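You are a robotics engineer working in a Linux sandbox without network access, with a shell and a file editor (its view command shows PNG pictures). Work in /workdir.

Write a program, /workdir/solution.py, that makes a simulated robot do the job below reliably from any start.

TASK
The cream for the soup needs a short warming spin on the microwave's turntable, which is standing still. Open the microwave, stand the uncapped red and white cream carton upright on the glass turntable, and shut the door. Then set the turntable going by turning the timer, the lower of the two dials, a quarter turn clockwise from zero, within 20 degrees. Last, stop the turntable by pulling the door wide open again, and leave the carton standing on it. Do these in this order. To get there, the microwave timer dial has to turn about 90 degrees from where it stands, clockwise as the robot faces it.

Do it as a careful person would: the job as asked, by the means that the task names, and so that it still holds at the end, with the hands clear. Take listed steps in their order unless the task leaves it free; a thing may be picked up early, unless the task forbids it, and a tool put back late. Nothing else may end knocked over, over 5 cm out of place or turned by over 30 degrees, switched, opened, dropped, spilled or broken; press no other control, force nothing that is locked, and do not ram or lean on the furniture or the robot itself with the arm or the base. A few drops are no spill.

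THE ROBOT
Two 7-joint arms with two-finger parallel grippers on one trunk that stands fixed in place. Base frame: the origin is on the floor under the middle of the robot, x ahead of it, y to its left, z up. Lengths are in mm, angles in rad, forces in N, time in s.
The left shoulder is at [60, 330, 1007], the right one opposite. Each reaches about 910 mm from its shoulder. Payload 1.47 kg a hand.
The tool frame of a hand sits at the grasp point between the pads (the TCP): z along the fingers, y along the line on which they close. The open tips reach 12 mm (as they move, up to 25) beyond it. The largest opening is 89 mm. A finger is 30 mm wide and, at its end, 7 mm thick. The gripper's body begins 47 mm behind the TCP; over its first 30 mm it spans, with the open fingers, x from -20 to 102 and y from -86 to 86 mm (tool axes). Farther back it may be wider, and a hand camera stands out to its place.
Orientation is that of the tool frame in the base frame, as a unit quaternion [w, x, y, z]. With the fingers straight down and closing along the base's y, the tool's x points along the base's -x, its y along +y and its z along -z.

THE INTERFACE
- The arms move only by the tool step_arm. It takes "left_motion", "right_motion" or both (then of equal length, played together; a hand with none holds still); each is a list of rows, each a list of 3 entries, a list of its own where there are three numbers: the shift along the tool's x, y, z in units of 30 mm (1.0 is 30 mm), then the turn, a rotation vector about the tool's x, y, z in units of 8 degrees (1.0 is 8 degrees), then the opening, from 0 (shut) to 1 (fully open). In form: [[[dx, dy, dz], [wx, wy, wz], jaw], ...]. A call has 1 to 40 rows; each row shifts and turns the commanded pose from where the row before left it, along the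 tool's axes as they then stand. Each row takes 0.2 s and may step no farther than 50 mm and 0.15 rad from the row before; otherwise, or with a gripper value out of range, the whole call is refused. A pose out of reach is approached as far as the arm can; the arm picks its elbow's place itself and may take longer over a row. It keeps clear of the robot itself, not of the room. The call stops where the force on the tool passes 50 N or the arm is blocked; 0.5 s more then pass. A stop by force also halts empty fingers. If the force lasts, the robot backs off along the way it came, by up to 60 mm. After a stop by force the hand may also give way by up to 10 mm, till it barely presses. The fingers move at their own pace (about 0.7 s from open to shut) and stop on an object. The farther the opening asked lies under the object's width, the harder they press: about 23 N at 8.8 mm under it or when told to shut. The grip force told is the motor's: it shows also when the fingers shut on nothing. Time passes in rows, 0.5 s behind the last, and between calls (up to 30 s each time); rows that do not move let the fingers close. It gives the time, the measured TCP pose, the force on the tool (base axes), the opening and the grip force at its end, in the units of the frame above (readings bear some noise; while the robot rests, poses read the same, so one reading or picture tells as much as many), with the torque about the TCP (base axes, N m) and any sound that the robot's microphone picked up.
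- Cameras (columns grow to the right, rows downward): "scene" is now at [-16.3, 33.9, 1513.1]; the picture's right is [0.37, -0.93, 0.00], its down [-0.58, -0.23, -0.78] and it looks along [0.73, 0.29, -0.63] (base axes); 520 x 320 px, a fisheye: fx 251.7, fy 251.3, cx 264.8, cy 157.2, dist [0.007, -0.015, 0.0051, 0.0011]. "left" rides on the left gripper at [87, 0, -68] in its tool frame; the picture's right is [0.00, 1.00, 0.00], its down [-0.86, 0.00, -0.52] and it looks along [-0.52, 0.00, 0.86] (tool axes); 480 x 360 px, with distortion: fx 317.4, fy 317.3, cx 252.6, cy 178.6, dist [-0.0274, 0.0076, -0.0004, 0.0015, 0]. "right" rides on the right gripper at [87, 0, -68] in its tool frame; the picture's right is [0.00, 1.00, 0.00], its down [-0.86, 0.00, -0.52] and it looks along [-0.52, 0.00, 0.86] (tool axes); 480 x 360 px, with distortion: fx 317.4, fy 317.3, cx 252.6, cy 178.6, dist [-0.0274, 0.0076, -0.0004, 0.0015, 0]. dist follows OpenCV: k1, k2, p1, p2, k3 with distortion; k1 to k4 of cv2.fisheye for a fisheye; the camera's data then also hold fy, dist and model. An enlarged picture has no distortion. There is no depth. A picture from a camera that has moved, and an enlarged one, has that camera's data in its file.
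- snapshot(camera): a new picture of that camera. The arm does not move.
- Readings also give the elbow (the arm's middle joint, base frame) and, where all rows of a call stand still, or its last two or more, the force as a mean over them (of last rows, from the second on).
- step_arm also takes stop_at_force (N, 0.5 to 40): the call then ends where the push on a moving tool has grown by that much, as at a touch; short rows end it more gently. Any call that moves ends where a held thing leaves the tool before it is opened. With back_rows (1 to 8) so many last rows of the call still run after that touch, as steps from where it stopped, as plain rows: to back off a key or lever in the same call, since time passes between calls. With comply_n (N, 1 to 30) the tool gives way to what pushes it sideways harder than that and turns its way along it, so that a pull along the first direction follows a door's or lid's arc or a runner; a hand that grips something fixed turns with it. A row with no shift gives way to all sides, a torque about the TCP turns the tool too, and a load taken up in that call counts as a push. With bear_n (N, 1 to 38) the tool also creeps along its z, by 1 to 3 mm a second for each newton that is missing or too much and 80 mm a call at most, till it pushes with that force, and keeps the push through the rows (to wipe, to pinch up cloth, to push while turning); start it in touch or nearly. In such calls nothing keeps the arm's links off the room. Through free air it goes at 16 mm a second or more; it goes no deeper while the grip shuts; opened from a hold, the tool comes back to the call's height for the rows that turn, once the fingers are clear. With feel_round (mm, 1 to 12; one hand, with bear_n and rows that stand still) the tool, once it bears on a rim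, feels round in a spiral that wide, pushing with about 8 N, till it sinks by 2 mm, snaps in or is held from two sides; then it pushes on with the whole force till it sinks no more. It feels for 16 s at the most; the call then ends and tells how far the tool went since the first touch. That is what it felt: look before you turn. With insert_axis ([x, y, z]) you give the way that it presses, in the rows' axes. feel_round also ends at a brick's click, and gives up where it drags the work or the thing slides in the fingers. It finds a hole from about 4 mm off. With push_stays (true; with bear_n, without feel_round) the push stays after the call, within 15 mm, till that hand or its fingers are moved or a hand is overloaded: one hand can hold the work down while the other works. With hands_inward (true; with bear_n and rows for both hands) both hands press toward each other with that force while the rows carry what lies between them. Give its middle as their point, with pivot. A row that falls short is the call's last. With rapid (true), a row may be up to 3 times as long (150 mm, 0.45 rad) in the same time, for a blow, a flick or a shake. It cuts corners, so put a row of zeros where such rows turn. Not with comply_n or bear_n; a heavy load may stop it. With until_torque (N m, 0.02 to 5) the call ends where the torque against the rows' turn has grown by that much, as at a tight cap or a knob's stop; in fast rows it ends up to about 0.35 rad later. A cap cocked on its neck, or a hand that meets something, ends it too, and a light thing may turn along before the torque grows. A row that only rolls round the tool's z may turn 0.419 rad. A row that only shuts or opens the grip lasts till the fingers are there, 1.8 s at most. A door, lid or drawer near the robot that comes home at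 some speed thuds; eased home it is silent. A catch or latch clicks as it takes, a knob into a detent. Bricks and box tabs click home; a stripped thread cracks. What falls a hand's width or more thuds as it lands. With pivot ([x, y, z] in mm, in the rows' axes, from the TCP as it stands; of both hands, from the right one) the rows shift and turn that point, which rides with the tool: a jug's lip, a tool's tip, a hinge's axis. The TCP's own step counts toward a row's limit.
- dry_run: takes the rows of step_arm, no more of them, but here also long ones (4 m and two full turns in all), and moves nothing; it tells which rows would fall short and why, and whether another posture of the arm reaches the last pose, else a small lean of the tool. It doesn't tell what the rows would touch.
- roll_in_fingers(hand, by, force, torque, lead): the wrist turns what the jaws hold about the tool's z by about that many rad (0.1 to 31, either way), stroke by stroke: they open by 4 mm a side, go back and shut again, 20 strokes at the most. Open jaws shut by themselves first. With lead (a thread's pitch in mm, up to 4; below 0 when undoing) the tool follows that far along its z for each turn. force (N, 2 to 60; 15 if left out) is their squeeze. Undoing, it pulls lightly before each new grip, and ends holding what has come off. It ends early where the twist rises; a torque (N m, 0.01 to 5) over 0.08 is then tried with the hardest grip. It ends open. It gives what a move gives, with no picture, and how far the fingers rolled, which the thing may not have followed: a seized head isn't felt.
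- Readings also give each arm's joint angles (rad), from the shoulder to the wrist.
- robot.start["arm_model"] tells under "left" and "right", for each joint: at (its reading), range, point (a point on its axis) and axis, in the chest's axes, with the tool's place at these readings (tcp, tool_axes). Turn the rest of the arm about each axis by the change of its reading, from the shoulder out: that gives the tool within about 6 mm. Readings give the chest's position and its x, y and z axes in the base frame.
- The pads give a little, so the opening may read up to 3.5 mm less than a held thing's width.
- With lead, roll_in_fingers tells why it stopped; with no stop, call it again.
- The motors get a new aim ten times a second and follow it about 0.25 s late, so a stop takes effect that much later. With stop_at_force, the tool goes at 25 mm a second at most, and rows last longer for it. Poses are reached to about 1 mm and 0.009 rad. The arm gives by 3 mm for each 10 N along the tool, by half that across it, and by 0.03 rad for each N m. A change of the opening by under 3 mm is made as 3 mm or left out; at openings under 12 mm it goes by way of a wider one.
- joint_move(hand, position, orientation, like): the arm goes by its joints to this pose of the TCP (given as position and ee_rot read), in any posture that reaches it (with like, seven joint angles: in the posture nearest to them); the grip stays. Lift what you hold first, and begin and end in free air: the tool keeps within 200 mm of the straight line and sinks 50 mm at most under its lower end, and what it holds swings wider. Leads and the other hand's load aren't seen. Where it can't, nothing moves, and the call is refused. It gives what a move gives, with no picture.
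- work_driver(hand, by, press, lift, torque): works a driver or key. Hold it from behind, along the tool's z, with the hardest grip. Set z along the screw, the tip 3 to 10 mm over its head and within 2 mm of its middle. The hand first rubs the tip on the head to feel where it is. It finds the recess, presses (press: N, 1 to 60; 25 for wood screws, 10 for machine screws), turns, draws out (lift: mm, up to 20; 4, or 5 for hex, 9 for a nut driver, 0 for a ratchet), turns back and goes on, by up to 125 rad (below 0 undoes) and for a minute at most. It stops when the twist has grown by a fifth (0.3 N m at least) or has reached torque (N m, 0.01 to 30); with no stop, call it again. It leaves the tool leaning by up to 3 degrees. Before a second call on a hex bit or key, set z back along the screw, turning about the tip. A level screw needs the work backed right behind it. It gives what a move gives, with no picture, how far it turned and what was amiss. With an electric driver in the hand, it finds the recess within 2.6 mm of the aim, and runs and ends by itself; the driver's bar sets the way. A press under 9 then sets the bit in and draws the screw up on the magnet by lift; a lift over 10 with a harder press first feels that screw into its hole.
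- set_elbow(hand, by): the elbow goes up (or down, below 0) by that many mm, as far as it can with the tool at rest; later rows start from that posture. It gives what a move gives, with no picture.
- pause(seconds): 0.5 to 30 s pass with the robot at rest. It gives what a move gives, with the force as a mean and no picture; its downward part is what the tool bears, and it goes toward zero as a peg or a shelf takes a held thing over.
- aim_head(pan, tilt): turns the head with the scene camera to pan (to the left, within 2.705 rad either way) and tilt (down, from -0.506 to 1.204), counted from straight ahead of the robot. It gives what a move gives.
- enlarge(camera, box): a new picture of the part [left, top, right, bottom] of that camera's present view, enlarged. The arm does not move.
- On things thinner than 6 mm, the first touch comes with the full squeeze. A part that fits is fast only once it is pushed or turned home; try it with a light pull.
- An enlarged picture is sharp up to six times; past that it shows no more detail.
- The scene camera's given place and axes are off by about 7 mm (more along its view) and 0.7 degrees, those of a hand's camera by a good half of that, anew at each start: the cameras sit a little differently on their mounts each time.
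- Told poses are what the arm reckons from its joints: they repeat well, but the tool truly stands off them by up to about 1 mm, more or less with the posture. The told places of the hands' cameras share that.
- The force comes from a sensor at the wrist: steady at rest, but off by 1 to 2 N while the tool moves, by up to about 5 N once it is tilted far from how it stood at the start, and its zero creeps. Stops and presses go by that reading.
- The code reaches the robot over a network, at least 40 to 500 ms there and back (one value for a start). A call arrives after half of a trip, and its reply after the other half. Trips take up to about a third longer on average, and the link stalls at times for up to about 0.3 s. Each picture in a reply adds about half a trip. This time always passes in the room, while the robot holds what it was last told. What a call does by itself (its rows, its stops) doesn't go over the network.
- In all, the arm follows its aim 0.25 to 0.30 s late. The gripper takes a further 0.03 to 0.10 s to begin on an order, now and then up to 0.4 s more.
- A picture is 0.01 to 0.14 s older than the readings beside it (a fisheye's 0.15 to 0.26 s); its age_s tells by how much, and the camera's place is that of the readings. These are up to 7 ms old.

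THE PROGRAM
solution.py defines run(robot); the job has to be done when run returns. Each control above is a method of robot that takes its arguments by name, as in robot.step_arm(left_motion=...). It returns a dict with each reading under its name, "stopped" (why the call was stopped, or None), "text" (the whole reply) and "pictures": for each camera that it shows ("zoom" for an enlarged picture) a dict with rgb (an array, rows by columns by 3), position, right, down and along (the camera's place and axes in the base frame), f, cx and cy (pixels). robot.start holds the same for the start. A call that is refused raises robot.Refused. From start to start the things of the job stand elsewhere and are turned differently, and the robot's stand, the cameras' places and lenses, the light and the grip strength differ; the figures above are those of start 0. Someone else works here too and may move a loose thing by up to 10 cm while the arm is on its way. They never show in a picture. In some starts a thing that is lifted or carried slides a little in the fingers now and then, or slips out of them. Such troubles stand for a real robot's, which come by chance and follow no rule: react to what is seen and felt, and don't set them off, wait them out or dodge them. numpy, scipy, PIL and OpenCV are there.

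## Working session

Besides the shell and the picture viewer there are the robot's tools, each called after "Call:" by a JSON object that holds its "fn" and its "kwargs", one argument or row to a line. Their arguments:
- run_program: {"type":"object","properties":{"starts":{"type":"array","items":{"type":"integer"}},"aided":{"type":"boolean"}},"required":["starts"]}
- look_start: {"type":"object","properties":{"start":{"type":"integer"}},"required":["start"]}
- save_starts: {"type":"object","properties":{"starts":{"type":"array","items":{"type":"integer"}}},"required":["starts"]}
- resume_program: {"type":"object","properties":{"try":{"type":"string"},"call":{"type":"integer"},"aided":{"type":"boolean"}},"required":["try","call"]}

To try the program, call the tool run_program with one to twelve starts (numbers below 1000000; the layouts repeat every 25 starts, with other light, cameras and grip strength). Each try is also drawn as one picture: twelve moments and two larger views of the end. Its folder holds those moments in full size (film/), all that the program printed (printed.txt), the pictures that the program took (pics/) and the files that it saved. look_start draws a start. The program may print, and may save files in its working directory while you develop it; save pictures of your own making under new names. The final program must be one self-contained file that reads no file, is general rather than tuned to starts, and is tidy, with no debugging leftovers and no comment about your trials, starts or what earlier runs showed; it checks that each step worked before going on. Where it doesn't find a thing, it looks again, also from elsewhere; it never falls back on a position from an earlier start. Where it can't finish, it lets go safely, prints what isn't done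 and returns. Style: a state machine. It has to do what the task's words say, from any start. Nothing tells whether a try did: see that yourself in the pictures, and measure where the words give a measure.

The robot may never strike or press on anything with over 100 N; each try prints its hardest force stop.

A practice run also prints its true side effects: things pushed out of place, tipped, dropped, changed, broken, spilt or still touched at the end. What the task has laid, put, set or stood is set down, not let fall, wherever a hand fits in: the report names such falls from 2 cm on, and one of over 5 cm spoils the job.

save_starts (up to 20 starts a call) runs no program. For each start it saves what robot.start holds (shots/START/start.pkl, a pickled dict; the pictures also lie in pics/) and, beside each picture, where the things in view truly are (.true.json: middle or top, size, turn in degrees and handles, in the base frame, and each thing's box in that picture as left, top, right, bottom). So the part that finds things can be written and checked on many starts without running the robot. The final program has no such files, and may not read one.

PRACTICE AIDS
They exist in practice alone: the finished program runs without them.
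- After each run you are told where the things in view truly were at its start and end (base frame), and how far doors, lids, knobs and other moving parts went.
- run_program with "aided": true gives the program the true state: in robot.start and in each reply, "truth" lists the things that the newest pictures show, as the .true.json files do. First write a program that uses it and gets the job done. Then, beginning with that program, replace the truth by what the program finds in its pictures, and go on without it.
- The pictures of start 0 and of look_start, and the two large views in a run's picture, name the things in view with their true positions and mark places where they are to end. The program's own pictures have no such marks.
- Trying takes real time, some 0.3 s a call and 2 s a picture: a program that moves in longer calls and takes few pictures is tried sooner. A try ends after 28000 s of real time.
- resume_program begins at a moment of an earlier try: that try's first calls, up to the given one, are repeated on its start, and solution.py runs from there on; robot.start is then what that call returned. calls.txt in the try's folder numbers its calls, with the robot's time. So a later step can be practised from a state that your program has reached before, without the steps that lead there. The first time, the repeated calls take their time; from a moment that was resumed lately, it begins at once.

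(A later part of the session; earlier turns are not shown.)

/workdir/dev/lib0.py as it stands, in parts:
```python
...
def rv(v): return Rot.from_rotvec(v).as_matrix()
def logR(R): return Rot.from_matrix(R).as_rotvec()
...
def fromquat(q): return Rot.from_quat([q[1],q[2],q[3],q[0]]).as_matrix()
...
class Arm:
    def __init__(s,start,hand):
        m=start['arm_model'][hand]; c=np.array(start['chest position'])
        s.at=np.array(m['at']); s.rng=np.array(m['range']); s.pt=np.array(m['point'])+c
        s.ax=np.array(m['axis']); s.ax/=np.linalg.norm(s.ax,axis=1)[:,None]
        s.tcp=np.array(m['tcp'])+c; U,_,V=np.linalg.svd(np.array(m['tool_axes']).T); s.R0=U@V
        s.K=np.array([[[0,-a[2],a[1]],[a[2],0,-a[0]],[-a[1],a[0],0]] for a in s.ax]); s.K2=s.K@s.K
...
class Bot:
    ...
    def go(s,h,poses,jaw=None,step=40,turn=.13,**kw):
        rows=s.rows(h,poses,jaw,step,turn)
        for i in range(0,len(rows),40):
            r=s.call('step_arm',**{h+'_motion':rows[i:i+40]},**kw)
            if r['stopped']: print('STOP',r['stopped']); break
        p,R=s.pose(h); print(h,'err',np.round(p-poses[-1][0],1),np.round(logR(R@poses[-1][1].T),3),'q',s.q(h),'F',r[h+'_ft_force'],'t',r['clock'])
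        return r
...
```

View /workdir/m.png

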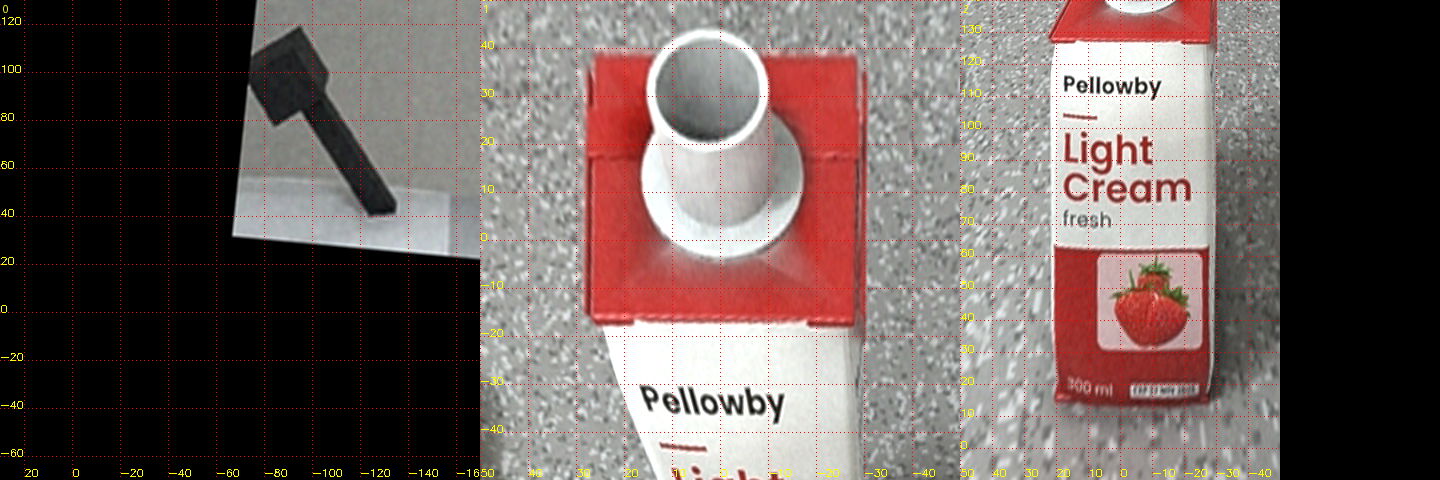

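```bash
cd /workdir; cat > dev/p1_geom.py <<'E'
"""Warm a carton of cream in the microwave: load it, start the timer, open the door again.

Lengths are in mm, angles in rad unless given through DEG. The "oven frame" has its origin on the
counter under the door's hinge, x into the oven, y to the left and z up.
"""
from dataclasses import dataclass, field

import cv2
import numpy as np
from scipy.optimize import least_squares
from scipy.spatial.transform import Rotation

DEG = np.pi / 180
HANDS = ("left", "right")
UP = np.array([0.0, 0.0, 1.0])
FULL_GAP = 89.0

# The microwave, in the oven frame.
BAR = np.array([-38.0, -317.0, 0.0])
TIMER = np.array([0.0, -401.0, 97.0])
PLATE = np.array([179.0, -180.0, 52.0])
CEILING = 240.0
DOOR_SWEEP = 345.0

# The carton: half its width, and the heights of its red top and of its spout.
CARTON_HALF, CARTON_TOP, CARTON_SPOUT = 27.0, 122.0, 133.0


# ---------------------------------------------------------------- geometry

def turn(axis, angle):
    """Rotation matrices about a coordinate axis (0, 1 or 2) for an angle or an array of them."""
    angle = np.asarray(angle, float)
    i, j = (axis + 1) % 3, (axis + 2) % 3
    m = np.zeros(angle.shape + (3, 3))
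    m[..., axis, axis] = 1
    m[..., i, i] = m[..., j, j] = np.cos(angle)
    m[..., j, i] = np.sin(angle)
    m[..., i, j] = -np.sin(angle)
    return m


def aim(yaw, pitch, roll=0.0):
    """Tool axes for fingers that head along yaw and dip by pitch; the camera is on top at roll 0."""
    level = np.array([[0.0, 0, 1], [0, -1, 0], [1, 0, 0]])
    return turn(2, yaw) @ turn(1, pitch) @ level @ turn(2, roll)


def vec(x, y, z):
    return np.stack(np.broadcast_arrays(x, y, z), -1).astype(float)


def heading(yaw):
    return vec(np.cos(yaw), np.sin(yaw), 0)


def rotate(m, v):
    return np.einsum("...ij,...j->...i", m, v)


def from_rotvec(v):
    return Rotation.from_rotvec(v).as_matrix()


def to_rotvec(m):
    return Rotation.from_matrix(m).as_rotvec()


def wrap(angle, period=2 * np.pi):
    return (angle + period / 2) % period - period / 2


@dataclass
class Place:
    """Where an upright thing stands: its origin and its turn about the vertical."""
    at: np.ndarray
    yaw: float

    @property
    def axes(self):
        return turn(2, self.yaw)

    def outer(self, points):
        return np.asarray(points) @ self.axes.T + self.at

    def inner(self, points):
        return (np.asarray(points) - self.at) @ self.axes

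    def seen_from(self, frame):
        return Place(frame.inner(self.at), self.yaw - frame.yaw)

    def placed_in(self, frame):
        return Place(frame.outer(self.at), self.yaw + frame.yaw)


# ---------------------------------------------------------------- the arms

# Balls that cover the right arm when all joints read zero: link, place from the shoulder, radius.
LINK_BALLS = np.array([
    [0, 0, 0, -220, 52], [0, 0, 0, -140, 52], [1, 0, 0, -70, 50], [1, 0, 0, 0, 50],
    [2, 0, 72, 0, 52], [2, 0, 72, 100, 52], [2, 0, 0, 105, 48],
    [3, 0, 0, 165, 46], [3, 20, 10, 228, 46], [3, 52, 22, 293, 47], [3, 52, -30, 293, 47],
    [4, 52, -65, 293, 45], [4, -25, -60, 372, 48], [4, -25, 0, 372, 47], [4, -25, 0, 430, 44],
    [5, -25, 0, 488, 43], [5, -25, -28, 545, 37], [5, -25, -55, 590, 30], [5, -25, -44, 635, 38],
    [6, -25, 24, 635, 40], [6, -63, 10, 635, 41], [6, -101, 0, 630, 43], [6, -101, 0, 675, 41],
    [6, -101, 0, 718, 41]], float)
# Balls that cover the hand, in the tool frame: place, radius, share of the gap by which y grows.
HAND_BALLS = np.array([
    [0, 0, -120, 43, 0], [0, 16, -82, 35, 0], [0, -16, -82, 35, 0], [94, 0, -84, 20, 0],
    [58, 0, -112, 14, 0], [0, 36, -62, 22, 0.31], [0, -36, -62, 22, -0.31],
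    [0, 13, -26, 17, 0.5], [0, -13, -26, 17, -0.5], [0, 3, 7, 16, 0.5], [0, -3, 7, 16, -0.5]], float)
N_LINK, N_FINGER = len(LINK_BALLS), 4
BALL_RADIUS = np.r_[LINK_BALLS[:, 4], HAND_BALLS[:, 3]].astype(np.float32)
BALL_LINK = np.r_[LINK_BALLS[:, 0], np.full(len(HAND_BALLS), 7)].astype(int)
# The room that each ball should have around it: the links need more than the hand.
BALL_ROOM = np.r_[np.where(LINK_BALLS[:, 0] == 6, 18, 28), np.full(len(HAND_BALLS), 10)].astype(np.float32)
SELF_PAIRS = np.array([(a, b) for a in range(N_LINK) for b in range(a, len(BALL_LINK))
                       if BALL_LINK[b] - BALL_LINK[a] >= 2 and a < 19 and b > 12
                       and not (a > 8 and b < 16) and not (a > 16 and b < N_LINK + 3)]).T


class Arm:
    """Kinematics of one arm, for many postures at a time."""

    def __init__(self, start, hand):
        model = start["arm_model"][hand]
        self.hand = hand
        self.low, self.high = np.array(model["range"]).T
        chest = np.array(start["chest position"])
        left, _, right = np.linalg.svd(np.array(model["tool_axes"]).T)
        self._define(np.array(model["point"]) + chest, np.array(model["axis"]),
                     np.array(model["tcp"]) + chest, left @ right)
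        rot, shift = self._links(-np.array([model["at"]]))
        self._define(rotate(rot[0, :7], self.point) + shift[0, :7], rotate(rot[0, :7], self.axis),
                     rot[0, 7] @ self.tcp + shift[0, 7], rot[0, 7] @ self.tool_axes)
        self.shoulder = self.point[0]
        self.link_balls = self.shoulder + LINK_BALLS[:, 1:4] * [1, 1 if hand == "right" else -1, 1]

    def _define(self, point, axis, tcp, tool_axes):
        self.point, self.tcp, self.tool_axes = point, tcp, tool_axes
        self.axis = axis / np.linalg.norm(axis, axis=1, keepdims=True)
        self.skew = np.cross(np.eye(3), self.axis[:, None])

    def _links(self, q):
        joint = (np.eye(3) + np.sin(q)[..., None, None] * self.skew
                 + (1 - np.cos(q))[..., None, None] * (self.skew @ self.skew))
        rot, shift = np.empty((len(q), 8, 3, 3)), np.zeros((len(q), 8, 3))
        rot[:, 0] = np.eye(3)
        for i in range(7):
            rot[:, i + 1] = rot[:, i] @ joint[:, i]
            shift[:, i + 1] = shift[:, i] + (rot[:, i] - rot[:, i + 1]) @ self.point[i]
        return rot, shift

    def tool(self, q):
        rot, shift = self._links(np.atleast_2d(q))
        return rot[:, 7] @ self.tcp + shift[:, 7], rot[:, 7] @ self.tool_axes

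    def balls(self, q, gap):
        rot, shift = self._links(np.atleast_2d(q))
        link = BALL_LINK[:N_LINK]
        hand = HAND_BALLS[:, :3] + np.outer(HAND_BALLS[:, 4], [0, gap, 0])
        hand = hand @ self.tool_axes.T + self.tcp
        return np.concatenate([rotate(rot[:, link], self.link_balls) + shift[:, link],
                               hand @ rot[:, 7].transpose(0, 2, 1) + shift[:, 7, None]], 1)

    def solve(self, q, position, axes, rounds, inset=None):
        """Least joint motion towards the poses: the postures, their miss and how deft they are."""
        for done in range(rounds + 1):
            rot, shift = self._links(q)
            tcp, now = rot[:, 7] @ self.tcp + shift[:, 7], rot[:, 7] @ self.tool_axes
            error = np.c_[(position - tcp) / 300, 0.5 * np.cross(now, axes, axis=1).sum(2)]
            axis = rotate(rot[:, :7], self.axis)
            lever = tcp[:, None] - rotate(rot[:, :7], self.point) - shift[:, :7]
            jacobian = np.concatenate([np.cross(axis, lever) / 300, axis], 2)
            square = jacobian.transpose(0, 2, 1) @ jacobian + 3e-4 * np.eye(6)
            if done == rounds:
                miss = np.abs(error).max(1) + np.abs(now - axes).max((1, 2))
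                return q, miss, np.sqrt(np.linalg.eigvalsh(square)[:, 0])
            step = (jacobian @ np.linalg.solve(square, error[..., None]))[..., 0]
            q = q + step / np.maximum(1, np.abs(step).max(1, keepdims=True) / 0.6)
            if inset is not None:
                q = np.clip(q, self.low + inset, self.high - inset)


# ---------------------------------------------------------------- the room

def boxes(*spans):
    """Boxes (x from, x to, y from, y to, z from, z to) as middles and half sizes."""
    spans = np.array(spans, np.float32).reshape(-1, 3, 2)
    return spans.mean(2), (spans[..., 1] - spans[..., 0]) / 2


TRUNK = boxes((-175, 175, -480, 480, 0, 742), (-145, -72, -36, 36, 0, 1450), (-170, 25, -85, 85, 1420, 1600))
UNSEEN_ROOM = boxes((260, 2000, -2000, 2000, 0, 1200), (-2000, 2000, -2000, -620, 0, 1200),
                    (-2000, 2000, 620, 2000, 0, 1200))
FLOORS = boxes((-242, 420, -505, 2000, -910, 0), (30, 360, -455, 0, 0, 41), (45, 315, -315, -45, 0, 56))
KITCHEN = boxes(
    (30, 360, -27, 0, 0, 268), (30, 360, -455, -333, 0, 268), (30, 360, -455, 0, CEILING, 268),
    (330, 900, -2000, 2000, 0, 2000), (0, 30, -455, -343, 0, 268),      # oven, wall and panel
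    (-2000, 900, -1500, -950, -910, 2000),                              # side wall
    (-170, 330, 305, 2000, 0, 36), (210, 330, 0, 2000, 0, 330))         # low and tall clutter
DIALS = boxes((-33, 0, -424, -378, 74, 120), (-33, 0, -424, -378, 171, 217))
DOOR = boxes((0, 30, -343, 0, 18, 266))
HANDLE = boxes((-45, -31, -324, -310, 60, 222), (-38, 0, -323, -311, 71, 83), (-38, 0, -323, -311, 199, 211))
CARTON = boxes((-29, 29, -29, 29, 0, CARTON_TOP), (-13, 13, -13, 13, 0, CARTON_SPOUT))
CARTON_BALLS = np.array([(x, y, z) for x in (-16, 16) for y in (-16, 16) for z in (16, 48, 82, 118)], float)
CARTON_BALL_RADIUS = 15.0


def distance(points, solid):
    """Distance of points (n, m, 3) from the nearest of some boxes; below zero inside."""
    nearest = np.full(points.shape[:2], np.inf, np.float32)
    x, y, z = np.ascontiguousarray(points.transpose(2, 0, 1), np.float32)
    for middle, half in zip(*solid):
        dx, dy, dz = (np.abs(c - m) - h for c, m, h in zip((x, y, z), middle, half))
        outside = np.sqrt(np.maximum(dx, 0) ** 2 + np.maximum(dy, 0) ** 2 + np.maximum(dz, 0) ** 2)
        nearest = np.minimum(nearest, outside + np.minimum(np.maximum(np.maximum(dx, dy), dz), 0))
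    return nearest


@dataclass
class Room:
    """What an arm has to keep clear of. The carton's place is in the oven frame."""
    oven: Place = None
    door: float = 0.0
    carton: Place = None
    other: np.ndarray = None

    def margins(self, arm, q, gap, door=None, carton=None, touches=None, carries=False):
        """Room to spare for each posture, by kind: 1 is enough and 0 is contact.

        touches names what the fingers may touch; carton is (places, yaws) where it has been moved.
        """
        balls = arm.balls(q, gap)
        first, second = SELF_PAIRS
        apart = np.linalg.norm((balls[:, first] - balls[:, second]).astype(np.float32), axis=2)
        found = {"joints": np.minimum(q - arm.low, arm.high - q).min(1) / 0.3,
                 "itself": (apart - BALL_RADIUS[first] - BALL_RADIUS[second]).min(1) / 14,
                 "trunk": (distance(balls[:, 4:], TRUNK) - BALL_RADIUS[4:]).min(1) / 30}
        if self.other is not None:
            apart = (balls ** 2).sum(2)[..., None] + (self.other ** 2).sum(1) - 2 * balls @ self.other.T
            found["other arm"] = ((np.sqrt(np.abs(apart)) - BALL_RADIUS).min(2) - BALL_RADIUS).min(1) / 35

        def spare(name, points, solid):
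            room = (distance(points, solid) - BALL_RADIUS) / BALL_ROOM
            found[name] = room[:, 4:-N_FINGER if name == touches else None].min(1)

        if self.oven is None:
            spare("room", balls, UNSEEN_ROOM)
            return found
        balls = self.oven.inner(balls)
        to_door = turn(2, -(self.door if door is None else door))
        spare("floors", balls, FLOORS)
        spare("kitchen", balls, KITCHEN)
        spare("dials", balls, DIALS)
        spare("door", balls @ to_door, DOOR)
        spare("handle", balls @ to_door, HANDLE)
        if carton is None and self.carton is not None:
            carton = self.carton.at[None], self.carton.yaw
        if carton is not None:
            at, axes = carton[0][:, None], turn(2, carton[1])
            spare("carton", (balls - at) @ axes, CARTON)
            if carries:
                load = CARTON_BALLS @ np.swapaxes(axes, -1, -2) + at
                room = [distance(load, KITCHEN), distance(load, DIALS),
                        distance(load @ to_door, DOOR), distance(load @ to_door, HANDLE)]
                found["load"] = (np.min(room, (0, 2)) - CARTON_BALL_RADIUS) / 18
        return found

    def margin(self, *args, **kwargs):
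        return np.min(np.broadcast_arrays(*self.margins(*args, **kwargs).values()), 0)
E
cat > dev/p2_plan.py <<'E'


# ---------------------------------------------------------------- paths and their planning

@dataclass
class Leg:
    """A stretch of a tool path in the oven frame, for n variants: (n, steps, 3) and (n, steps, 3, 3)."""
    position: np.ndarray
    axes: np.ndarray
    gap: float
    touches: str = None
    door: np.ndarray = None
    carton: tuple = None
    carries: bool = False

    def poses(self, oven):
        """The first variant's poses in the base frame."""
        return list(zip(oven.outer(self.position[0]), oven.axes @ self.axes[0]))


def between(start, end, steps):
    """Values from start to end, both included, along a new second axis."""
    start, end = np.broadcast_arrays(start, end)
    return np.linspace(start, end, steps + 1, axis=1)


def slide(start, end, yaw, pitch, steps, gap, end_yaw=None, roll=0.0, **details):
    """A straight leg, along which the tool may turn about the vertical."""
    yaws = between(yaw, yaw if end_yaw is None else end_yaw, steps)
    axes = aim(yaws, pitch[:, None], np.asarray(roll)[..., None])
    return Leg(between(start, end, steps), axes, gap, **details)


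def haul(start, end, yaw, end_yaw, pitch, steps, height):
    """A straight leg with the carton upright in the fingers, gripped at a height over its foot."""
    leg = slide(start, end, yaw, pitch, steps, 2 * CARTON_HALF, end_yaw, touches="carton", carries=True)
    leg.carton = leg.position - np.reshape(height, (-1, 1, 1)) * UP, between(yaw, end_yaw, steps)
    return leg


class DoorPath:
    """Take the bar handle, swing the door open while the bar swivels between the pads, let go."""
    GAP, BACK = 44.0, 65.0
    # pitch, camera below, height of the grip, swivel when shut, its bulge half way, swivel when open
    low = np.array([0, -1, 122, -55 * DEG, -35 * DEG, -55 * DEG])
    high = np.array([75 * DEG, 1, 165, 60 * DEG, 35 * DEG, 100 * DEG])

    def __init__(self, opening):
        self.opening = opening

    def grip(self, choice, angles):
        pitch, below, height, shut, bulge, wide = choice.T[..., None]
        part = angles / self.opening
        yaw = shut + (wide - shut) * part + 4 * bulge * part * (1 - part) - angles
        axes = aim(yaw, pitch, np.pi * (below > 0))
        return rotate(turn(2, -angles), BAR) + height[..., None] * UP - 2 * axes[..., 2], axes, yaw

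    def legs(self, choice):
        angles = np.linspace(0, self.opening, 13)
        position, axes, yaw = self.grip(choice, angles)
        pitch, roll = choice[:, 0], np.pi * (choice[:, 1] > 0)
        shut, wide = position[:, 0], position[:, -1]
        return {"reach": slide(shut - self.BACK * heading(yaw[:, 0]), shut, yaw[:, 0], pitch, 2, self.GAP,
                               roll=roll, touches="handle", door=np.zeros(3)),
                "swing": Leg(position, axes, 12, "handle", angles),
                "leave": slide(wide, wide - self.BACK * heading(yaw[:, -1]), yaw[:, -1], pitch, 2, self.GAP,
                               roll=roll, touches="handle", door=np.full(3, self.opening))}

    @staticmethod
    def cost(choice):
        return 0.15 * (np.abs(choice[:, 5] - choice[:, 3]) + 2 * np.abs(choice[:, 4]) + np.abs(choice[:, 3]))


class ShiftPath:
    """Carry the carton low over the counter to a spot, and leave it there turned as wanted."""
    HEIGHT, LIFT, LANE = CARTON_TOP - 24, 16.0, -160.0
    # face that is gripped, pitch, turn on the way, share of that turn at the two bends
    low = np.array([-2.5, 15 * DEG, -150 * DEG, 0, 0])
    high = np.array([1.5, 110 * DEG, 150 * DEG, 0.6, 0.6])

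    def __init__(self, carton, spot, yaw=None):
        self.carton, self.spot, self.yaw = carton, spot, yaw

    def yaws(self, choice):
        start = wrap(self.carton.yaw, np.pi / 2) + np.round(choice[:, 0]) * np.pi / 2
        end = start + choice[:, 2]
        return start, end if self.yaw is None else end + wrap(self.yaw - end, np.pi / 2)

    def legs(self, choice):
        first, last = self.yaws(choice)
        pitch, ones = choice[:, 1], np.ones((len(choice), 1))
        start, end = (ones * [at[0], at[1], self.HEIGHT] for at in (self.carton.at, self.spot))
        back = [110 * UP * np.sin(pitch)[:, None] - 95 * heading(yaw) * np.cos(pitch)[:, None]
                + 30 * UP * np.cos(pitch)[:, None] for yaw in (first, last)]
        bends = [start + self.LIFT * UP, ones * [self.LANE, min(start[0, 1], max(70, start[0, 1] - 90)), 0],
                 ones * [self.LANE, (start[0, 1] + 3 * end[0, 1]) / 4, 0], end + self.LIFT * UP]
        for bend in bends:
            bend[:, 2] = self.HEIGHT + self.LIFT
        yaws = [first, first + (last - first) * choice[:, 3] / 2, last - (last - first) * choice[:, 4] / 2, last]
        legs = {"reach": slide(start + back[0], start, first, pitch, 3, FULL_GAP, touches="carton")}
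        for i, steps in enumerate((4, 8, 4)):
            legs[f"carry {i}"] = haul(bends[i], bends[i + 1], yaws[i], yaws[i + 1], pitch, steps, self.HEIGHT)
        parked = between(end - self.HEIGHT * UP, end - self.HEIGHT * UP, 3), between(last, last, 3)
        legs["leave"] = slide(end, end + back[1], last, pitch, 3, FULL_GAP, touches="carton", carton=parked)
        return legs

    def cost(self, choice):
        first, last = self.yaws(choice)
        return 0.08 * np.abs(last - first) + 0.2 * np.abs(choice[:, 1] - 60 * DEG)


class LoadPath:
    """Take the carton from its side with a level hand and stand it on the turntable."""
    HEIGHT, LIFT = 54.0, 16.0
    # yaw at the grip, pitch, the place and yaw before the oven, y and yaw in its mouth, x and yaw inside
    low = np.array([-100 * DEG, -2 * DEG, -170, -290, -60 * DEG, -235, -40 * DEG, PLATE[0] - 30, -30 * DEG])
    high = np.array([130 * DEG, 6 * DEG, -50, -130, 90 * DEG, -125, 65 * DEG, PLATE[0], 35 * DEG])

    def __init__(self, spot, yaw=None):
        self.spot, self.yaw = spot, yaw

    def grip_yaw(self, choice):
        return choice[:, 0] if self.yaw is None else choice[:, 0] + wrap(self.yaw - choice[:, 0], np.pi / 2)

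    def legs(self, choice):
        _, pitch, front_x, front_y, front_yaw, mouth_y, mouth_yaw, inside_x, inside_yaw = choice.T
        yaw, low = self.grip_yaw(choice), self.HEIGHT + self.LIFT
        high = CEILING - 11 - (94 * np.cos(pitch) + 84 * np.sin(pitch) + 20)
        start = np.ones((len(choice), 1)) * [self.spot[0], self.spot[1], self.HEIGHT]
        near = start - 62 * heading(yaw) + 10 * UP
        front, mouth = vec(front_x, front_y, low), vec(-22, mouth_y, high)
        inside, down = vec(inside_x, PLATE[1], high), vec(inside_x, PLATE[1], PLATE[2] + self.HEIGHT)
        stands = [(between(at, at, 3) - self.HEIGHT * UP, between(turned, turned, 3))
                  for at, turned in ((start, yaw), (down, inside_yaw))]
        clear = down - 62 * heading(inside_yaw)
        out = vec(-40, mouth_y, down[:, 2])
        return {"descend": slide(near - 40 * heading(yaw) + 95 * UP, near, yaw, pitch, 3, FULL_GAP,
                                 carton=stands[0]),
                "reach": slide(near, start, yaw, pitch, 3, FULL_GAP, touches="carton", carton=stands[0]),
                "carry 0": haul(start + self.LIFT * UP, front, yaw, front_yaw, pitch, 6, self.HEIGHT),
                "carry 1": haul(front, mouth, front_yaw, mouth_yaw, pitch, 4, self.HEIGHT),
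                "enter": haul(mouth, inside, mouth_yaw, inside_yaw, pitch, 6, self.HEIGHT),
                "leave": slide(down, clear, inside_yaw, pitch, 3, 78, touches="carton", carton=stands[1]),
                "exit": slide(clear, out, inside_yaw, pitch, 3, 20, mouth_yaw, carton=stands[1])}

    def cost(self, choice):
        turned = np.abs(np.diff([self.grip_yaw(choice), choice[:, 4], choice[:, 6], choice[:, 8]], axis=0))
        return 0.08 * turned.sum(0) + (PLATE[0] - choice[:, 7]) / 200 + 2 * np.abs(choice[:, 1])


class DialPath:
    """Take the timer by its round body and turn it clockwise about its own axis."""
    GAP, BACK, TURN = 66.0, 60.0, 95 * DEG
    # roll about the dial's axis at the grip, tilt of the tool about the line on which the fingers close
    low = np.array([-180 * DEG, -50 * DEG])
    high = np.array([180 * DEG, 50 * DEG])

    def grip(self, choice, angles):
        roll, tilt = choice.T[..., None]
        axes = turn(0, roll + angles) @ aim(0.0, tilt)
        reach = 21 * np.cos(tilt) + 15 * np.abs(np.sin(tilt))
        centre = TIMER + vec(-7 - reach + 8 * np.cos(tilt), 0, 0)
        return centre - 8 * axes[..., 2], axes

    def legs(self, choice):
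        position, axes = self.grip(choice, np.linspace(0, self.TURN, 9))
        back = np.array([-self.BACK, 0, 0])
        return {"reach": Leg(between(position[:, 0] + back, position[:, 0], 2), axes[:, [0] * 3], self.GAP, "dials"),
                "turn": Leg(position, axes, 42, "dials"),
                "leave": Leg(between(position[:, -1], position[:, -1] + back, 2), axes[:, [-1] * 3], self.GAP, "dials")}

    @staticmethod
    def cost(choice):
        return 0.5 * np.abs(choice[:, 1])


@dataclass
class Plan:
    """A variant of a path for one arm, with the postures at its two ends."""
    arm: Arm
    path: object
    choice: np.ndarray
    first: np.ndarray
    last: np.ndarray
    margin: float
    score: float

    @property
    def hand(self):
        return self.arm.hand

    def legs(self):
        return self.path.legs(self.choice[None])


def follow(arm, room, legs, q, floor):
    """Least margin of each variant along its legs, and the last posture; those under floor drop out."""
    least, q, alive = np.full(len(q), 1.4), q.copy(), np.arange(len(q))
    for leg in legs.values():
        for step in range(leg.position.shape[1]):
            if not len(alive):
                return least, q
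            moved, miss, deft = arm.solve(q[alive], room.oven.outer(leg.position[alive, step]),
                                          room.oven.axes @ leg.axes[alive, step], 3)
            carton = leg.carton and (leg.carton[0][alive, step], leg.carton[1][alive, step])
            margin = room.margin(arm, moved, leg.gap, None if leg.door is None else leg.door[step],
                                 carton, leg.touches, leg.carries)
            margin = np.minimum(margin, np.where(miss < 0.01, (deft - 0.05) / 0.1, -9))
            least[alive], q[alive] = np.minimum(least[alive], margin), moved
            alive = alive[least[alive] > floor]
    return least, q


def search(arm, room, path, near, rng, effort=1, around=None):
    """Sample variants and postures, then refine the best. Returns a Plan, or None."""
    span, count = path.high - path.low, 3000 * effort
    choice = rng.uniform(path.low, path.high, (count, len(span)))
    q = rng.uniform(arm.low + 0.3, arm.high - 0.3, (count, 7))
    q[:count // 6] = near + rng.normal(0, 0.4, (count // 6, 7))
    if around is not None:
        choice, q = around.choice[None], around.first[None]
    best = None
    for spread in (0, 0.15, 0.1, 0.06, 0.03):
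        if spread:
            parent = rng.integers(len(choice), size=500 * effort)
            noise = rng.normal(0, spread, (len(parent), len(span))) * (rng.random((len(parent), len(span))) < 0.6)
            choice = np.r_[choice, np.clip(choice[parent] + noise * span, path.low, path.high)]
            q = np.r_[q, q[parent] + rng.normal(0, 2.5 * spread, (len(parent), 7))]
        legs = path.legs(choice)
        start = next(iter(legs.values()))
        q, miss, _ = arm.solve(q, room.oven.outer(start.position[:, 0]), room.oven.axes @ start.axes[:, 0],
                               6 if spread else 16, inset=0.15)
        choice, q = choice[miss < 0.01], q[miss < 0.01]
        if not len(q):
            return best
        floor = -2.5 if best is None else min(best.margin - 0.5, 0.5)
        margin, last = follow(arm, room, path.legs(choice), q, floor)
        score = np.where(margin > floor, np.minimum(margin, 0.7 + 0.3 * margin), -20 + margin)
        score -= 0.5 * path.cost(choice) + 0.012 * np.abs(q - near).sum(1)
        order = np.argsort(-score)[:40 if spread > 0.1 or not spread else 12]
        top = order[0]
        if margin[top] <= floor:
            return best
        best = Plan(arm, path, choice[top], q[top], last[top], margin[top], score[top])
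        order = order[margin[order] > floor]
        choice, q = choice[order], q[order]
    return best


def route(arm, room, start, goal, gap, rng):
    """Postures that lead from start to goal by straight joint moves clear of the room, or None."""
    ends = room.margin(arm, np.array([start, goal]), gap)

    def clear(a, b):
        q = np.linspace(a, b, int(np.abs(b - a).max() / 0.04) + 2)
        wanted = np.full(len(q), 3.0)
        for end, margin in zip((start, goal), ends):
            wanted = np.minimum(wanted, margin - 0.2 + 4 * np.abs(q - end).max(1))
        found = room.margins(arm, q, gap)
        limits = {"joints": 0.4, "itself": 0.6, "trunk": 1.0, "other arm": 1.0}
        return all((found[kind] >= np.minimum(wanted, limits.get(kind, 1.8))).all() for kind in found)

    def grow(tree, target):
        nodes, parents = tree
        index = int(np.argmin(np.linalg.norm(np.array(nodes) - target, axis=1)))
        while True:
            way = target - nodes[index]
            last = np.abs(way).max() <= 0.4
            new = target if last else nodes[index] + way * 0.4 / np.abs(way).max()
            if not clear(nodes[index], new):
                return index, False
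            nodes.append(new)
            parents.append(index)
            index = len(nodes) - 1
            if last:
                return index, True

    def branch(tree, index):
        return [tree[0][index]] + (branch(tree, tree[1][index]) if index else [])

    if clear(start, goal):
        return [start, goal]
    trees, ways = (([start], [0]), ([goal], [0])), []
    for attempt in range(1500):
        side = attempt % 2
        middle = start + (goal - start) * rng.random()
        sample = np.clip(middle + rng.normal(0, rng.choice([0.4, 0.8, 1.6]), 7), arm.low + 0.15, arm.high - 0.15)
        here, _ = grow(trees[side], sample)
        there, met = grow(trees[1 - side], trees[side][0][here])
        if met:
            way = branch(trees[side], here)[::-1] + branch(trees[1 - side], there)[1:]
            way, short = way[::-1] if side else way, [start]
            while len(way) > 1:
                far = next((i for i in range(len(way) - 1, 1, -1) if clear(way[0], way[i])), 1)
                short.append(way[far])
                way = way[far:]
            ways.append(short)
            trees = ([start], [0]), ([goal], [0])
        if len(ways) == 3 or ways and attempt > 300:
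            break
    return min(ways, key=lambda w: np.abs(np.diff(w, axis=0)).max(1).sum() + 0.5 * len(w), default=None)
E
cat > dev/off.py <<'E'
import sys,pickle,json,time
exec(open('/workdir/dev/p1_geom.py').read()+open('/workdir/dev/p2_plan.py').read())
np.set_printoptions(precision=2,suppress=True,linewidth=200)
def layout(i):
    s=pickle.load(open(f'/workdir/shots/{i}/start.pkl','rb')); T={t['name']:t for t in json.load(open(f'/workdir/shots/{i}/pics/000_scene.true.json'))['things']}
    ax=T['microwave timer dial']['axis']; oven=Place(np.array(T['microwave door']['pivot'][:2]+[910.]),np.arctan2(ax[1],ax[0]))
    c=T['light cream carton']; carton=Place(np.array(c['centre'][:2]+[910.]),c['yaw']*DEG).seen_from(oven)
    return s,oven,carton
def rest(arm):
    sg=1 if arm.hand=='left' else -1
    q,m,_=arm.solve(np.array([[1.2,-.5,-.5,1.5,-.3,2,-2.3]]),np.array([[230,480*sg,1300]]),aim(np.array([sg*40*DEG]),90*DEG,np.pi),30); return q[0]
def why(plan,room):
    q=plan.first[None]; out={}
    for n,leg in plan.legs().items():
        for k in range(leg.position.shape[1]):
            q,miss,d=plan.arm.solve(q,room.oven.outer(leg.position[:,k]),room.oven.axes@leg.axes[:,k],3)
            m=room.margins(plan.arm,q,leg.gap,None if leg.door is None else leg.door[k],leg.carton and (leg.carton[0][:,k],leg.carton[1][:,k]),leg.touches,leg.carries); m['deft']=(d-.05)/.1
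            for a,b in m.items():
                if a not in out or b.min()<out[a][0]: out[a]=(float(b.min()),n)
    return ' '.join(f'{a}:{b[0]:.2f}@{b[1]}' for a,b in sorted(out.items(),key=lambda x:x[1])[:3])
def show(name,plan,room,t):
    if plan is None: print('  ',name,None,'%.1fs'%(time.time()-t)); return
    c=np.where(np.abs(plan.path.high)<4,plan.choice/DEG,plan.choice)
    print('  ',name,'m %.2f'%plan.margin,np.round(c).astype(int),plan.first,why(plan,room),'%.1fs'%(time.time()-t))
E
cat > t.py <<'E'
exec(open('dev/off.py').read())
rng=np.random.default_rng(0)
for i in map(int,sys.argv[1:]):
    s,oven,carton=layout(i); A={h:Arm(s,h) for h in HANDS}; Q={h:rest(A[h]) for h in HANDS}; print(i,oven,carton)
    spot=np.array([-175,-365,0.])
    for h in HANDS:
        o=A['left' if h=='right' else 'right']; other=o.balls(Q[o.hand],89)[0]
        for name,path,room in (('door',DoorPath(92*DEG),Room(oven,0,Place(spot,0),other)),('shift',ShiftPath(carton,spot),Room(oven,0,carton,other)),('load',LoadPath(spot),Room(oven,92*DEG,None,other)),('dial',DialPath(),Room(oven,0,None,other))):
            t=time.time(); show(h+' '+name,search(A[h],room,path,Q[h],rng),room,t)
print(Q)
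E
OMP_NUM_THREADS=1 python3 t.py 0 14 11 12
```

```text
0 Place(at=array([652., 258., 910.]), yaw=np.float64(0.0)) Place(at=array([-118.,  185.,    0.]), yaw=np.float64(-1.7627825445142729))
   left door m 1.40 [ 46 -37 164  -6   1  -7] [ 1.05  0.09 -0.29  1.89 -0.72  0.66  1.14] joints:1.54@swing door:1.57@leave handle:1.62@swing 2.0s
   left shift m 1.18 [-69  55  -1  12  16] [ 1.95 -1.05 -1.43  0.96 -0.53  2.07 -1.58] carton:1.18@reach joints:1.30@leave deft:1.36@reach 3.2s
   left load m 1.00 [  33    3  -55 -186   34 -166   29  169   25] [ 1.88  0.87 -0.8   1.3  -0.88  1.62  1.93] carton:1.00@exit kitchen:1.10@enter trunk:1.26@descend 2.9s
   left dial m 1.03 [180 -27] [ 1.32  0.44 -0.47  1.73 -1.25  0.68 -1.28] kitchen:1.03@turn joints:1.03@leave handle:1.58@reach 1.6s
   right door m -0.55 [ 17  56 164  -4  27  78] [ 1.85 -0.29 -1.03  2.29 -1.85  0.99 -1.11] door:-0.55@leave other arm:-0.45@leave deft:-0.28@leave 2.0s
   right shift None 0.2s
   right load m 1.00 [ -17    2 -106 -211  -15 -211  -17  176    3] [ 1.2  -0.25  0.12  2.57 -1.5   1.57  2.32] carton:1.00@exit floors:1.03@leave kitchen:1.10@enter 3.1s
   right dial m 1.01 [ 91 -25] [ 1.03  0.13 -0.26  2.34 -1.83  1.32 -2.19] kitchen:1.01@turn deft:1.32@turn handle:1.76@leave 1.6s
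14 Place(at=array([602.,  58., 910.]), yaw=np.float64(0.0)) Place(at=array([-48., 136.,   0.]), yaw=np.float64(-2.5830872929516078))
   left door m 1.38 [ 47 -53 163 -11   8  -9] [ 0.71  0.57  0.53  1.26 -1.01  1.07  1.28] deft:1.38@swing door:1.38@reach handle:1.51@swing 1.6s
   left shift m 1.19 [-69  55   0   0   3] [ 1.09 -0.53 -0.89  2.11  0.04  0.95 -0.85] carton:1.19@leave deft:1.86@reach joints:2.02@carry 0 2.7s
   left load m 0.19 [ -35    5 -124 -177    6 -181  -12  171    2] [ 2.13  0.67 -0.84  2.    1.09 -0.73 -0.27] door:0.19@enter floors:0.25@leave deft:0.27@enter 1.6s
   left dial m 0.93 [ 61 -20] [ 1.43  0.95 -0.43  1.25 -1.92  0.94  1.36] kitchen:0.93@turn floors:0.94@reach deft:0.97@leave 1.0s
   right door m 0.79 [ 53  12 128  -6  -6  27] [ 0.81 -0.58 -0.51  2.51 -0.86  0.69 -2.18] door:0.79@leave handle:0.80@swing deft:0.88@leave 2.2s
   right shift m 1.19 [-24  55   0   5  20] [ 1.06  0.24 -0.21  1.57 -0.19  0.77  0.41] carton:1.19@carry 0 joints:1.42@leave deft:2.16@carry 1 2.0s
   right load m 1.00 [ -49    2 -125 -284  -21 -193  -21  170  -15] [ 1.22 -0.31 -0.02  2.61 -1.22  1.9   2.37] carton:1.00@exit floors:1.02@leave kitchen:1.10@enter 2.6s
   right dial m 1.02 [ 96 -26] [ 1.03 -0.5  -0.74  2.85 -2.33  1.28 -2.19] kitchen:1.02@turn joints:1.03@reach door:1.86@leave 1.5s
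11 Place(at=array([ 573., -349.,  910.]), yaw=np.float64(-0.7853981633974483)) Place(at=array([-140.01,  197.99,    0.  ]), yaw=np.float64(0.767944870877505))
   left door None 0.2s
   left shift m 1.40 [-53  18 -21  20  13] [ 0.65  0.45 -0.52  1.62  1.55  1.4  -1.98] carton:1.40@reach other arm:1.43@leave deft:2.19@carry 2 1.9s
   left load None 0.4s
   left dial None 0.1s
   right door m 1.15 [ 51  21 142  -3   0   5] [ 0.7  -1.68 -0.4   2.81 -1.12  1.78 -1.97] handle:1.15@swing joints:1.16@reach deft:1.20@leave 1.6s
   right shift m 1.18 [63 55 -5 25 25] [ 0.43  0.29 -0.47  1.4   0.74  1.51 -1.63] carton:1.18@carry 1 handle:1.20@carry 2 door:1.69@reach 2.4s
   right load m 0.71 [ 102    2 -129 -225   86 -220   62  170   26] [ 0.99 -0.22 -2.73  2.    0.56  2.35 -2.61] joints:0.71@leave kitchen:0.71@enter dials:0.80@enter 2.2s
   right dial m 1.10 [178 -34] [-1.05 -0.98 -0.3   2.81 -2.72 -0.45 -0.88] kitchen:1.10@turn joints:1.13@reach floors:1.16@leave 0.9s
12 Place(at=array([ 608., -314.,  910.]), yaw=np.float64(-0.7853981633974483)) Place(at=array([-101.82,  107.48,    0.  ]), yaw=np.float64(0.4363323129985824))
   left door m 1.09 [ 19 -25 141 -15 -24  -5] [ 1.68  0.85 -0.58  1.37  0.31 -0.17  0.17] door:1.09@reach deft:1.12@swing carton:1.32@reach 1.1s
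   left shift m 1.16 [ -2  54 -33   5   1] [ 1.14  0.35 -0.38  1.43 -0.18  0.83  0.55] carton:1.16@carry 2 other arm:1.18@leave deft:1.19@carry 2 1.8s
   left load None 0.4s
   left dial None 0.2s
   right door m 0.72 [ 54  12 128  -3   4  29] [ 1.07 -1.61 -0.47  2.75 -1.2   1.97 -1.69] door:0.72@leave handle:0.73@swing deft:1.00@leave 1.6s
   right shift m 1.21 [-113   91    0   29    7] [ 0.66  0.44 -0.55  1.09  0.22  1.66 -2.62] carton:1.21@reach joints:1.24@leave deft:1.50@reach 2.4s
   right load m 0.97 [ -54    3  -80 -131  -10 -153   -5  173   -1] [ 0.48 -0.26  0.39  2.51 -0.69  2.21  2.54] joints:0.97@reach carton:1.00@exit kitchen:1.10@enter 1.8s
   right dial m 1.10 [-176  -35] [-0.98 -1.03 -0.15  2.82 -2.72 -0.46 -0.59] kitchen:1.10@turn joints:1.11@leave floors:1.30@leave 0.9s
{'left': array([ 1.03, -0.83, -0.47,  1.37, -0.56,  2.46, -2.19]), 'right': array([ 1.03, -0.83, -0.47,  1.37, -0.56,  2.46, -2.19])}
```

```bash
cd /workdir; cat > t.py <<'E'
import sys; sys.path.insert(0,'dev')
from cam import *; from lib0 import *
np.set_printoptions(precision=1,suppress=True,linewidth=200)
for d,h in (('004','left'),('005','right')):
  L=load(f'runs/{d}_start0'); prev=L['start']; p=np.array(prev[h+'_position']); R=fromquat(prev[h+'_ee_rot'])
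  for name,kw,r in L['log'][:15]:
    if name=='joint_move' and kw['hand']==h: p=np.array(kw['position']); R=fromquat(kw['orientation'])
    if name=='step_arm' and h+'_motion' in kw:
        p2=np.array(prev[h+'_position']); R2=fromquat(prev[h+'_ee_rot'])
        for dd,w,j in kw[h+'_motion']:
            p=p+R@np.array(dd)*30; R=R@rv(np.array(w)*np.radians(8)); p2=p2+R2@np.array(dd)*30; R2=R2@rv(np.array(w)*np.radians(8))
        m=np.array(r[h+'_position']); M=fromquat(r[h+'_ee_rot'])
        print('cum',m-p,logR(M@R.T)*1000,'  frommeas',m-p2,logR(M@R2.T)*1000,bool(r['stopped']))
        if r['stopped']: p,R=m,M
    prev=r
E
python3 t.py
```

```text
cum [-0.3  0.4  0.8] [0.8 3.7 4.3]   frommeas [-0.2  0.4  0.8] [0.8 3.7 4.3] False
cum [0.9 0.8 0.2] [ 1.2 -1.7  4.9]   frommeas [ 1.3  0.1 -0.3] [ 0.4 -5.4  0.6] False
cum [0.9 1.6 0.1] [ 1.5 -2.6 -1.7]   frommeas [ 0.   0.8 -0.1] [ 0.3 -0.8 -6.6] False
cum [ 2.7  2.4 -0.2] [ 2.9 -3.6 -1.1]   frommeas [ 1.9  0.8 -0.3] [ 1.4 -1.   0.6] False
cum [ 2.8  3.4 -0.4] [ 4.1 -1.9  1.6]   frommeas [ 0.1  1.  -0.2] [1.2 1.7 2.7] False
cum [ 2.8  4.2 -0.7] [ 5.1 -0.9  3.9]   frommeas [-0.1  0.9 -0.3] [1.  0.9 2.3] False
cum [ 2.5  5.3 -1. ] [3.3 0.7 2.8]   frommeas [-0.3  1.1 -0.3] [-1.8  1.6 -1. ] False
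cum [ 3.1  6.3 -1.2] [4.4 2.4 5.5]   frommeas [ 0.6  1.1 -0.2] [1.2 1.7 2.7] False
cum [ 4.2  7.1 -1.4] [ 6.1  1.3 10.5]   frommeas [ 1.2  0.9 -0.3] [ 1.7 -1.1  5. ] False
cum [ 5.9  4.6 -1. ] [ 3.6 -2.1  9.4]   frommeas [ 2.6 -1.  -0.3] [-2.5 -3.4 -1.1] False
cum [ 6.   2.5 -1. ] [-4.2 -7.5 10.4]   frommeas [ 1.5 -1.4 -0.4] [-7.8 -5.5  1. ] False
cum [   1.7 -104.5   -2.1] [ -0.2 -11.7 210.7]   frommeas [  -2.8 -107.    -0.4] [  3.3  -3.7 200.4] False
cum [   1.7 -104.5   -2. ] [ -1.7 -10.5 210.1]   frommeas [0.  0.  0.1] [-1.6  1.  -0.6] False
cum [ 0.4 -0.7  0.4] [ 4. -2. -0.]   frommeas [ 0.4 -0.7  0.4] [ 4. -2. -0.] False
cum [-0.   0.4  0. ] [-2.8 -2.8 -2.8]   frommeas [0.4 0.  0.2] [-2.8 -2.8 -0. ] False
cum [-0.4  0.3 -0.1] [-4.2  2.8 -1.4]   frommeas [-0.4 -0.1 -0.1] [-1.4  5.7  1.4] False
cum [-0.4  0.3 -0. ] [-2.8  2.8  0. ]   frommeas [0.  0.  0.1] [1.4 0.  1.4] False
cum [-27.7  -0.8   0.6] [-2.8  2.8  0. ]   frommeas [-27.3  -1.1   0.7] [-0.  0.  0.] True
cum [-0.5  0.8 -1.2] [1.4 1.4 1.4]   frommeas [-0.5  0.8 -1.2] [1.4 1.4 1.4] False
cum [-0.3  0.9 -1.2] [1.4 1.4 1.4]   frommeas [0.2 0.1 0. ] [0. 0. 0.] False
cum [-27.4   1.5  -1.1] [1.4 1.4 1.4]   frommeas [-27.1   0.5   0.2] [0. 0. 0.] True
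cum [ 0.2 -0.2 -0.6] [0.  2.8 2.8]   frommeas [ 0.2 -0.2 -0.6] [0.  2.8 2.8] False
cum [ 0.4 -0.7 -0.3] [0.  2.8 0. ]   frommeas [ 0.2 -0.5  0.3] [-0.  -0.  -2.8] False
cum [ 0.7 -1.7  0.1] [ 5.8  2.2 -3.1]   frommeas [ 0.3 -1.   0.4] [ 5.8 -0.6 -3.1] False
cum [ 1.  -2.9  0.3] [ 4.3 -3.9 -6.6]   frommeas [ 0.3 -1.2  0.2] [-1.5 -6.1 -3.5] False
```

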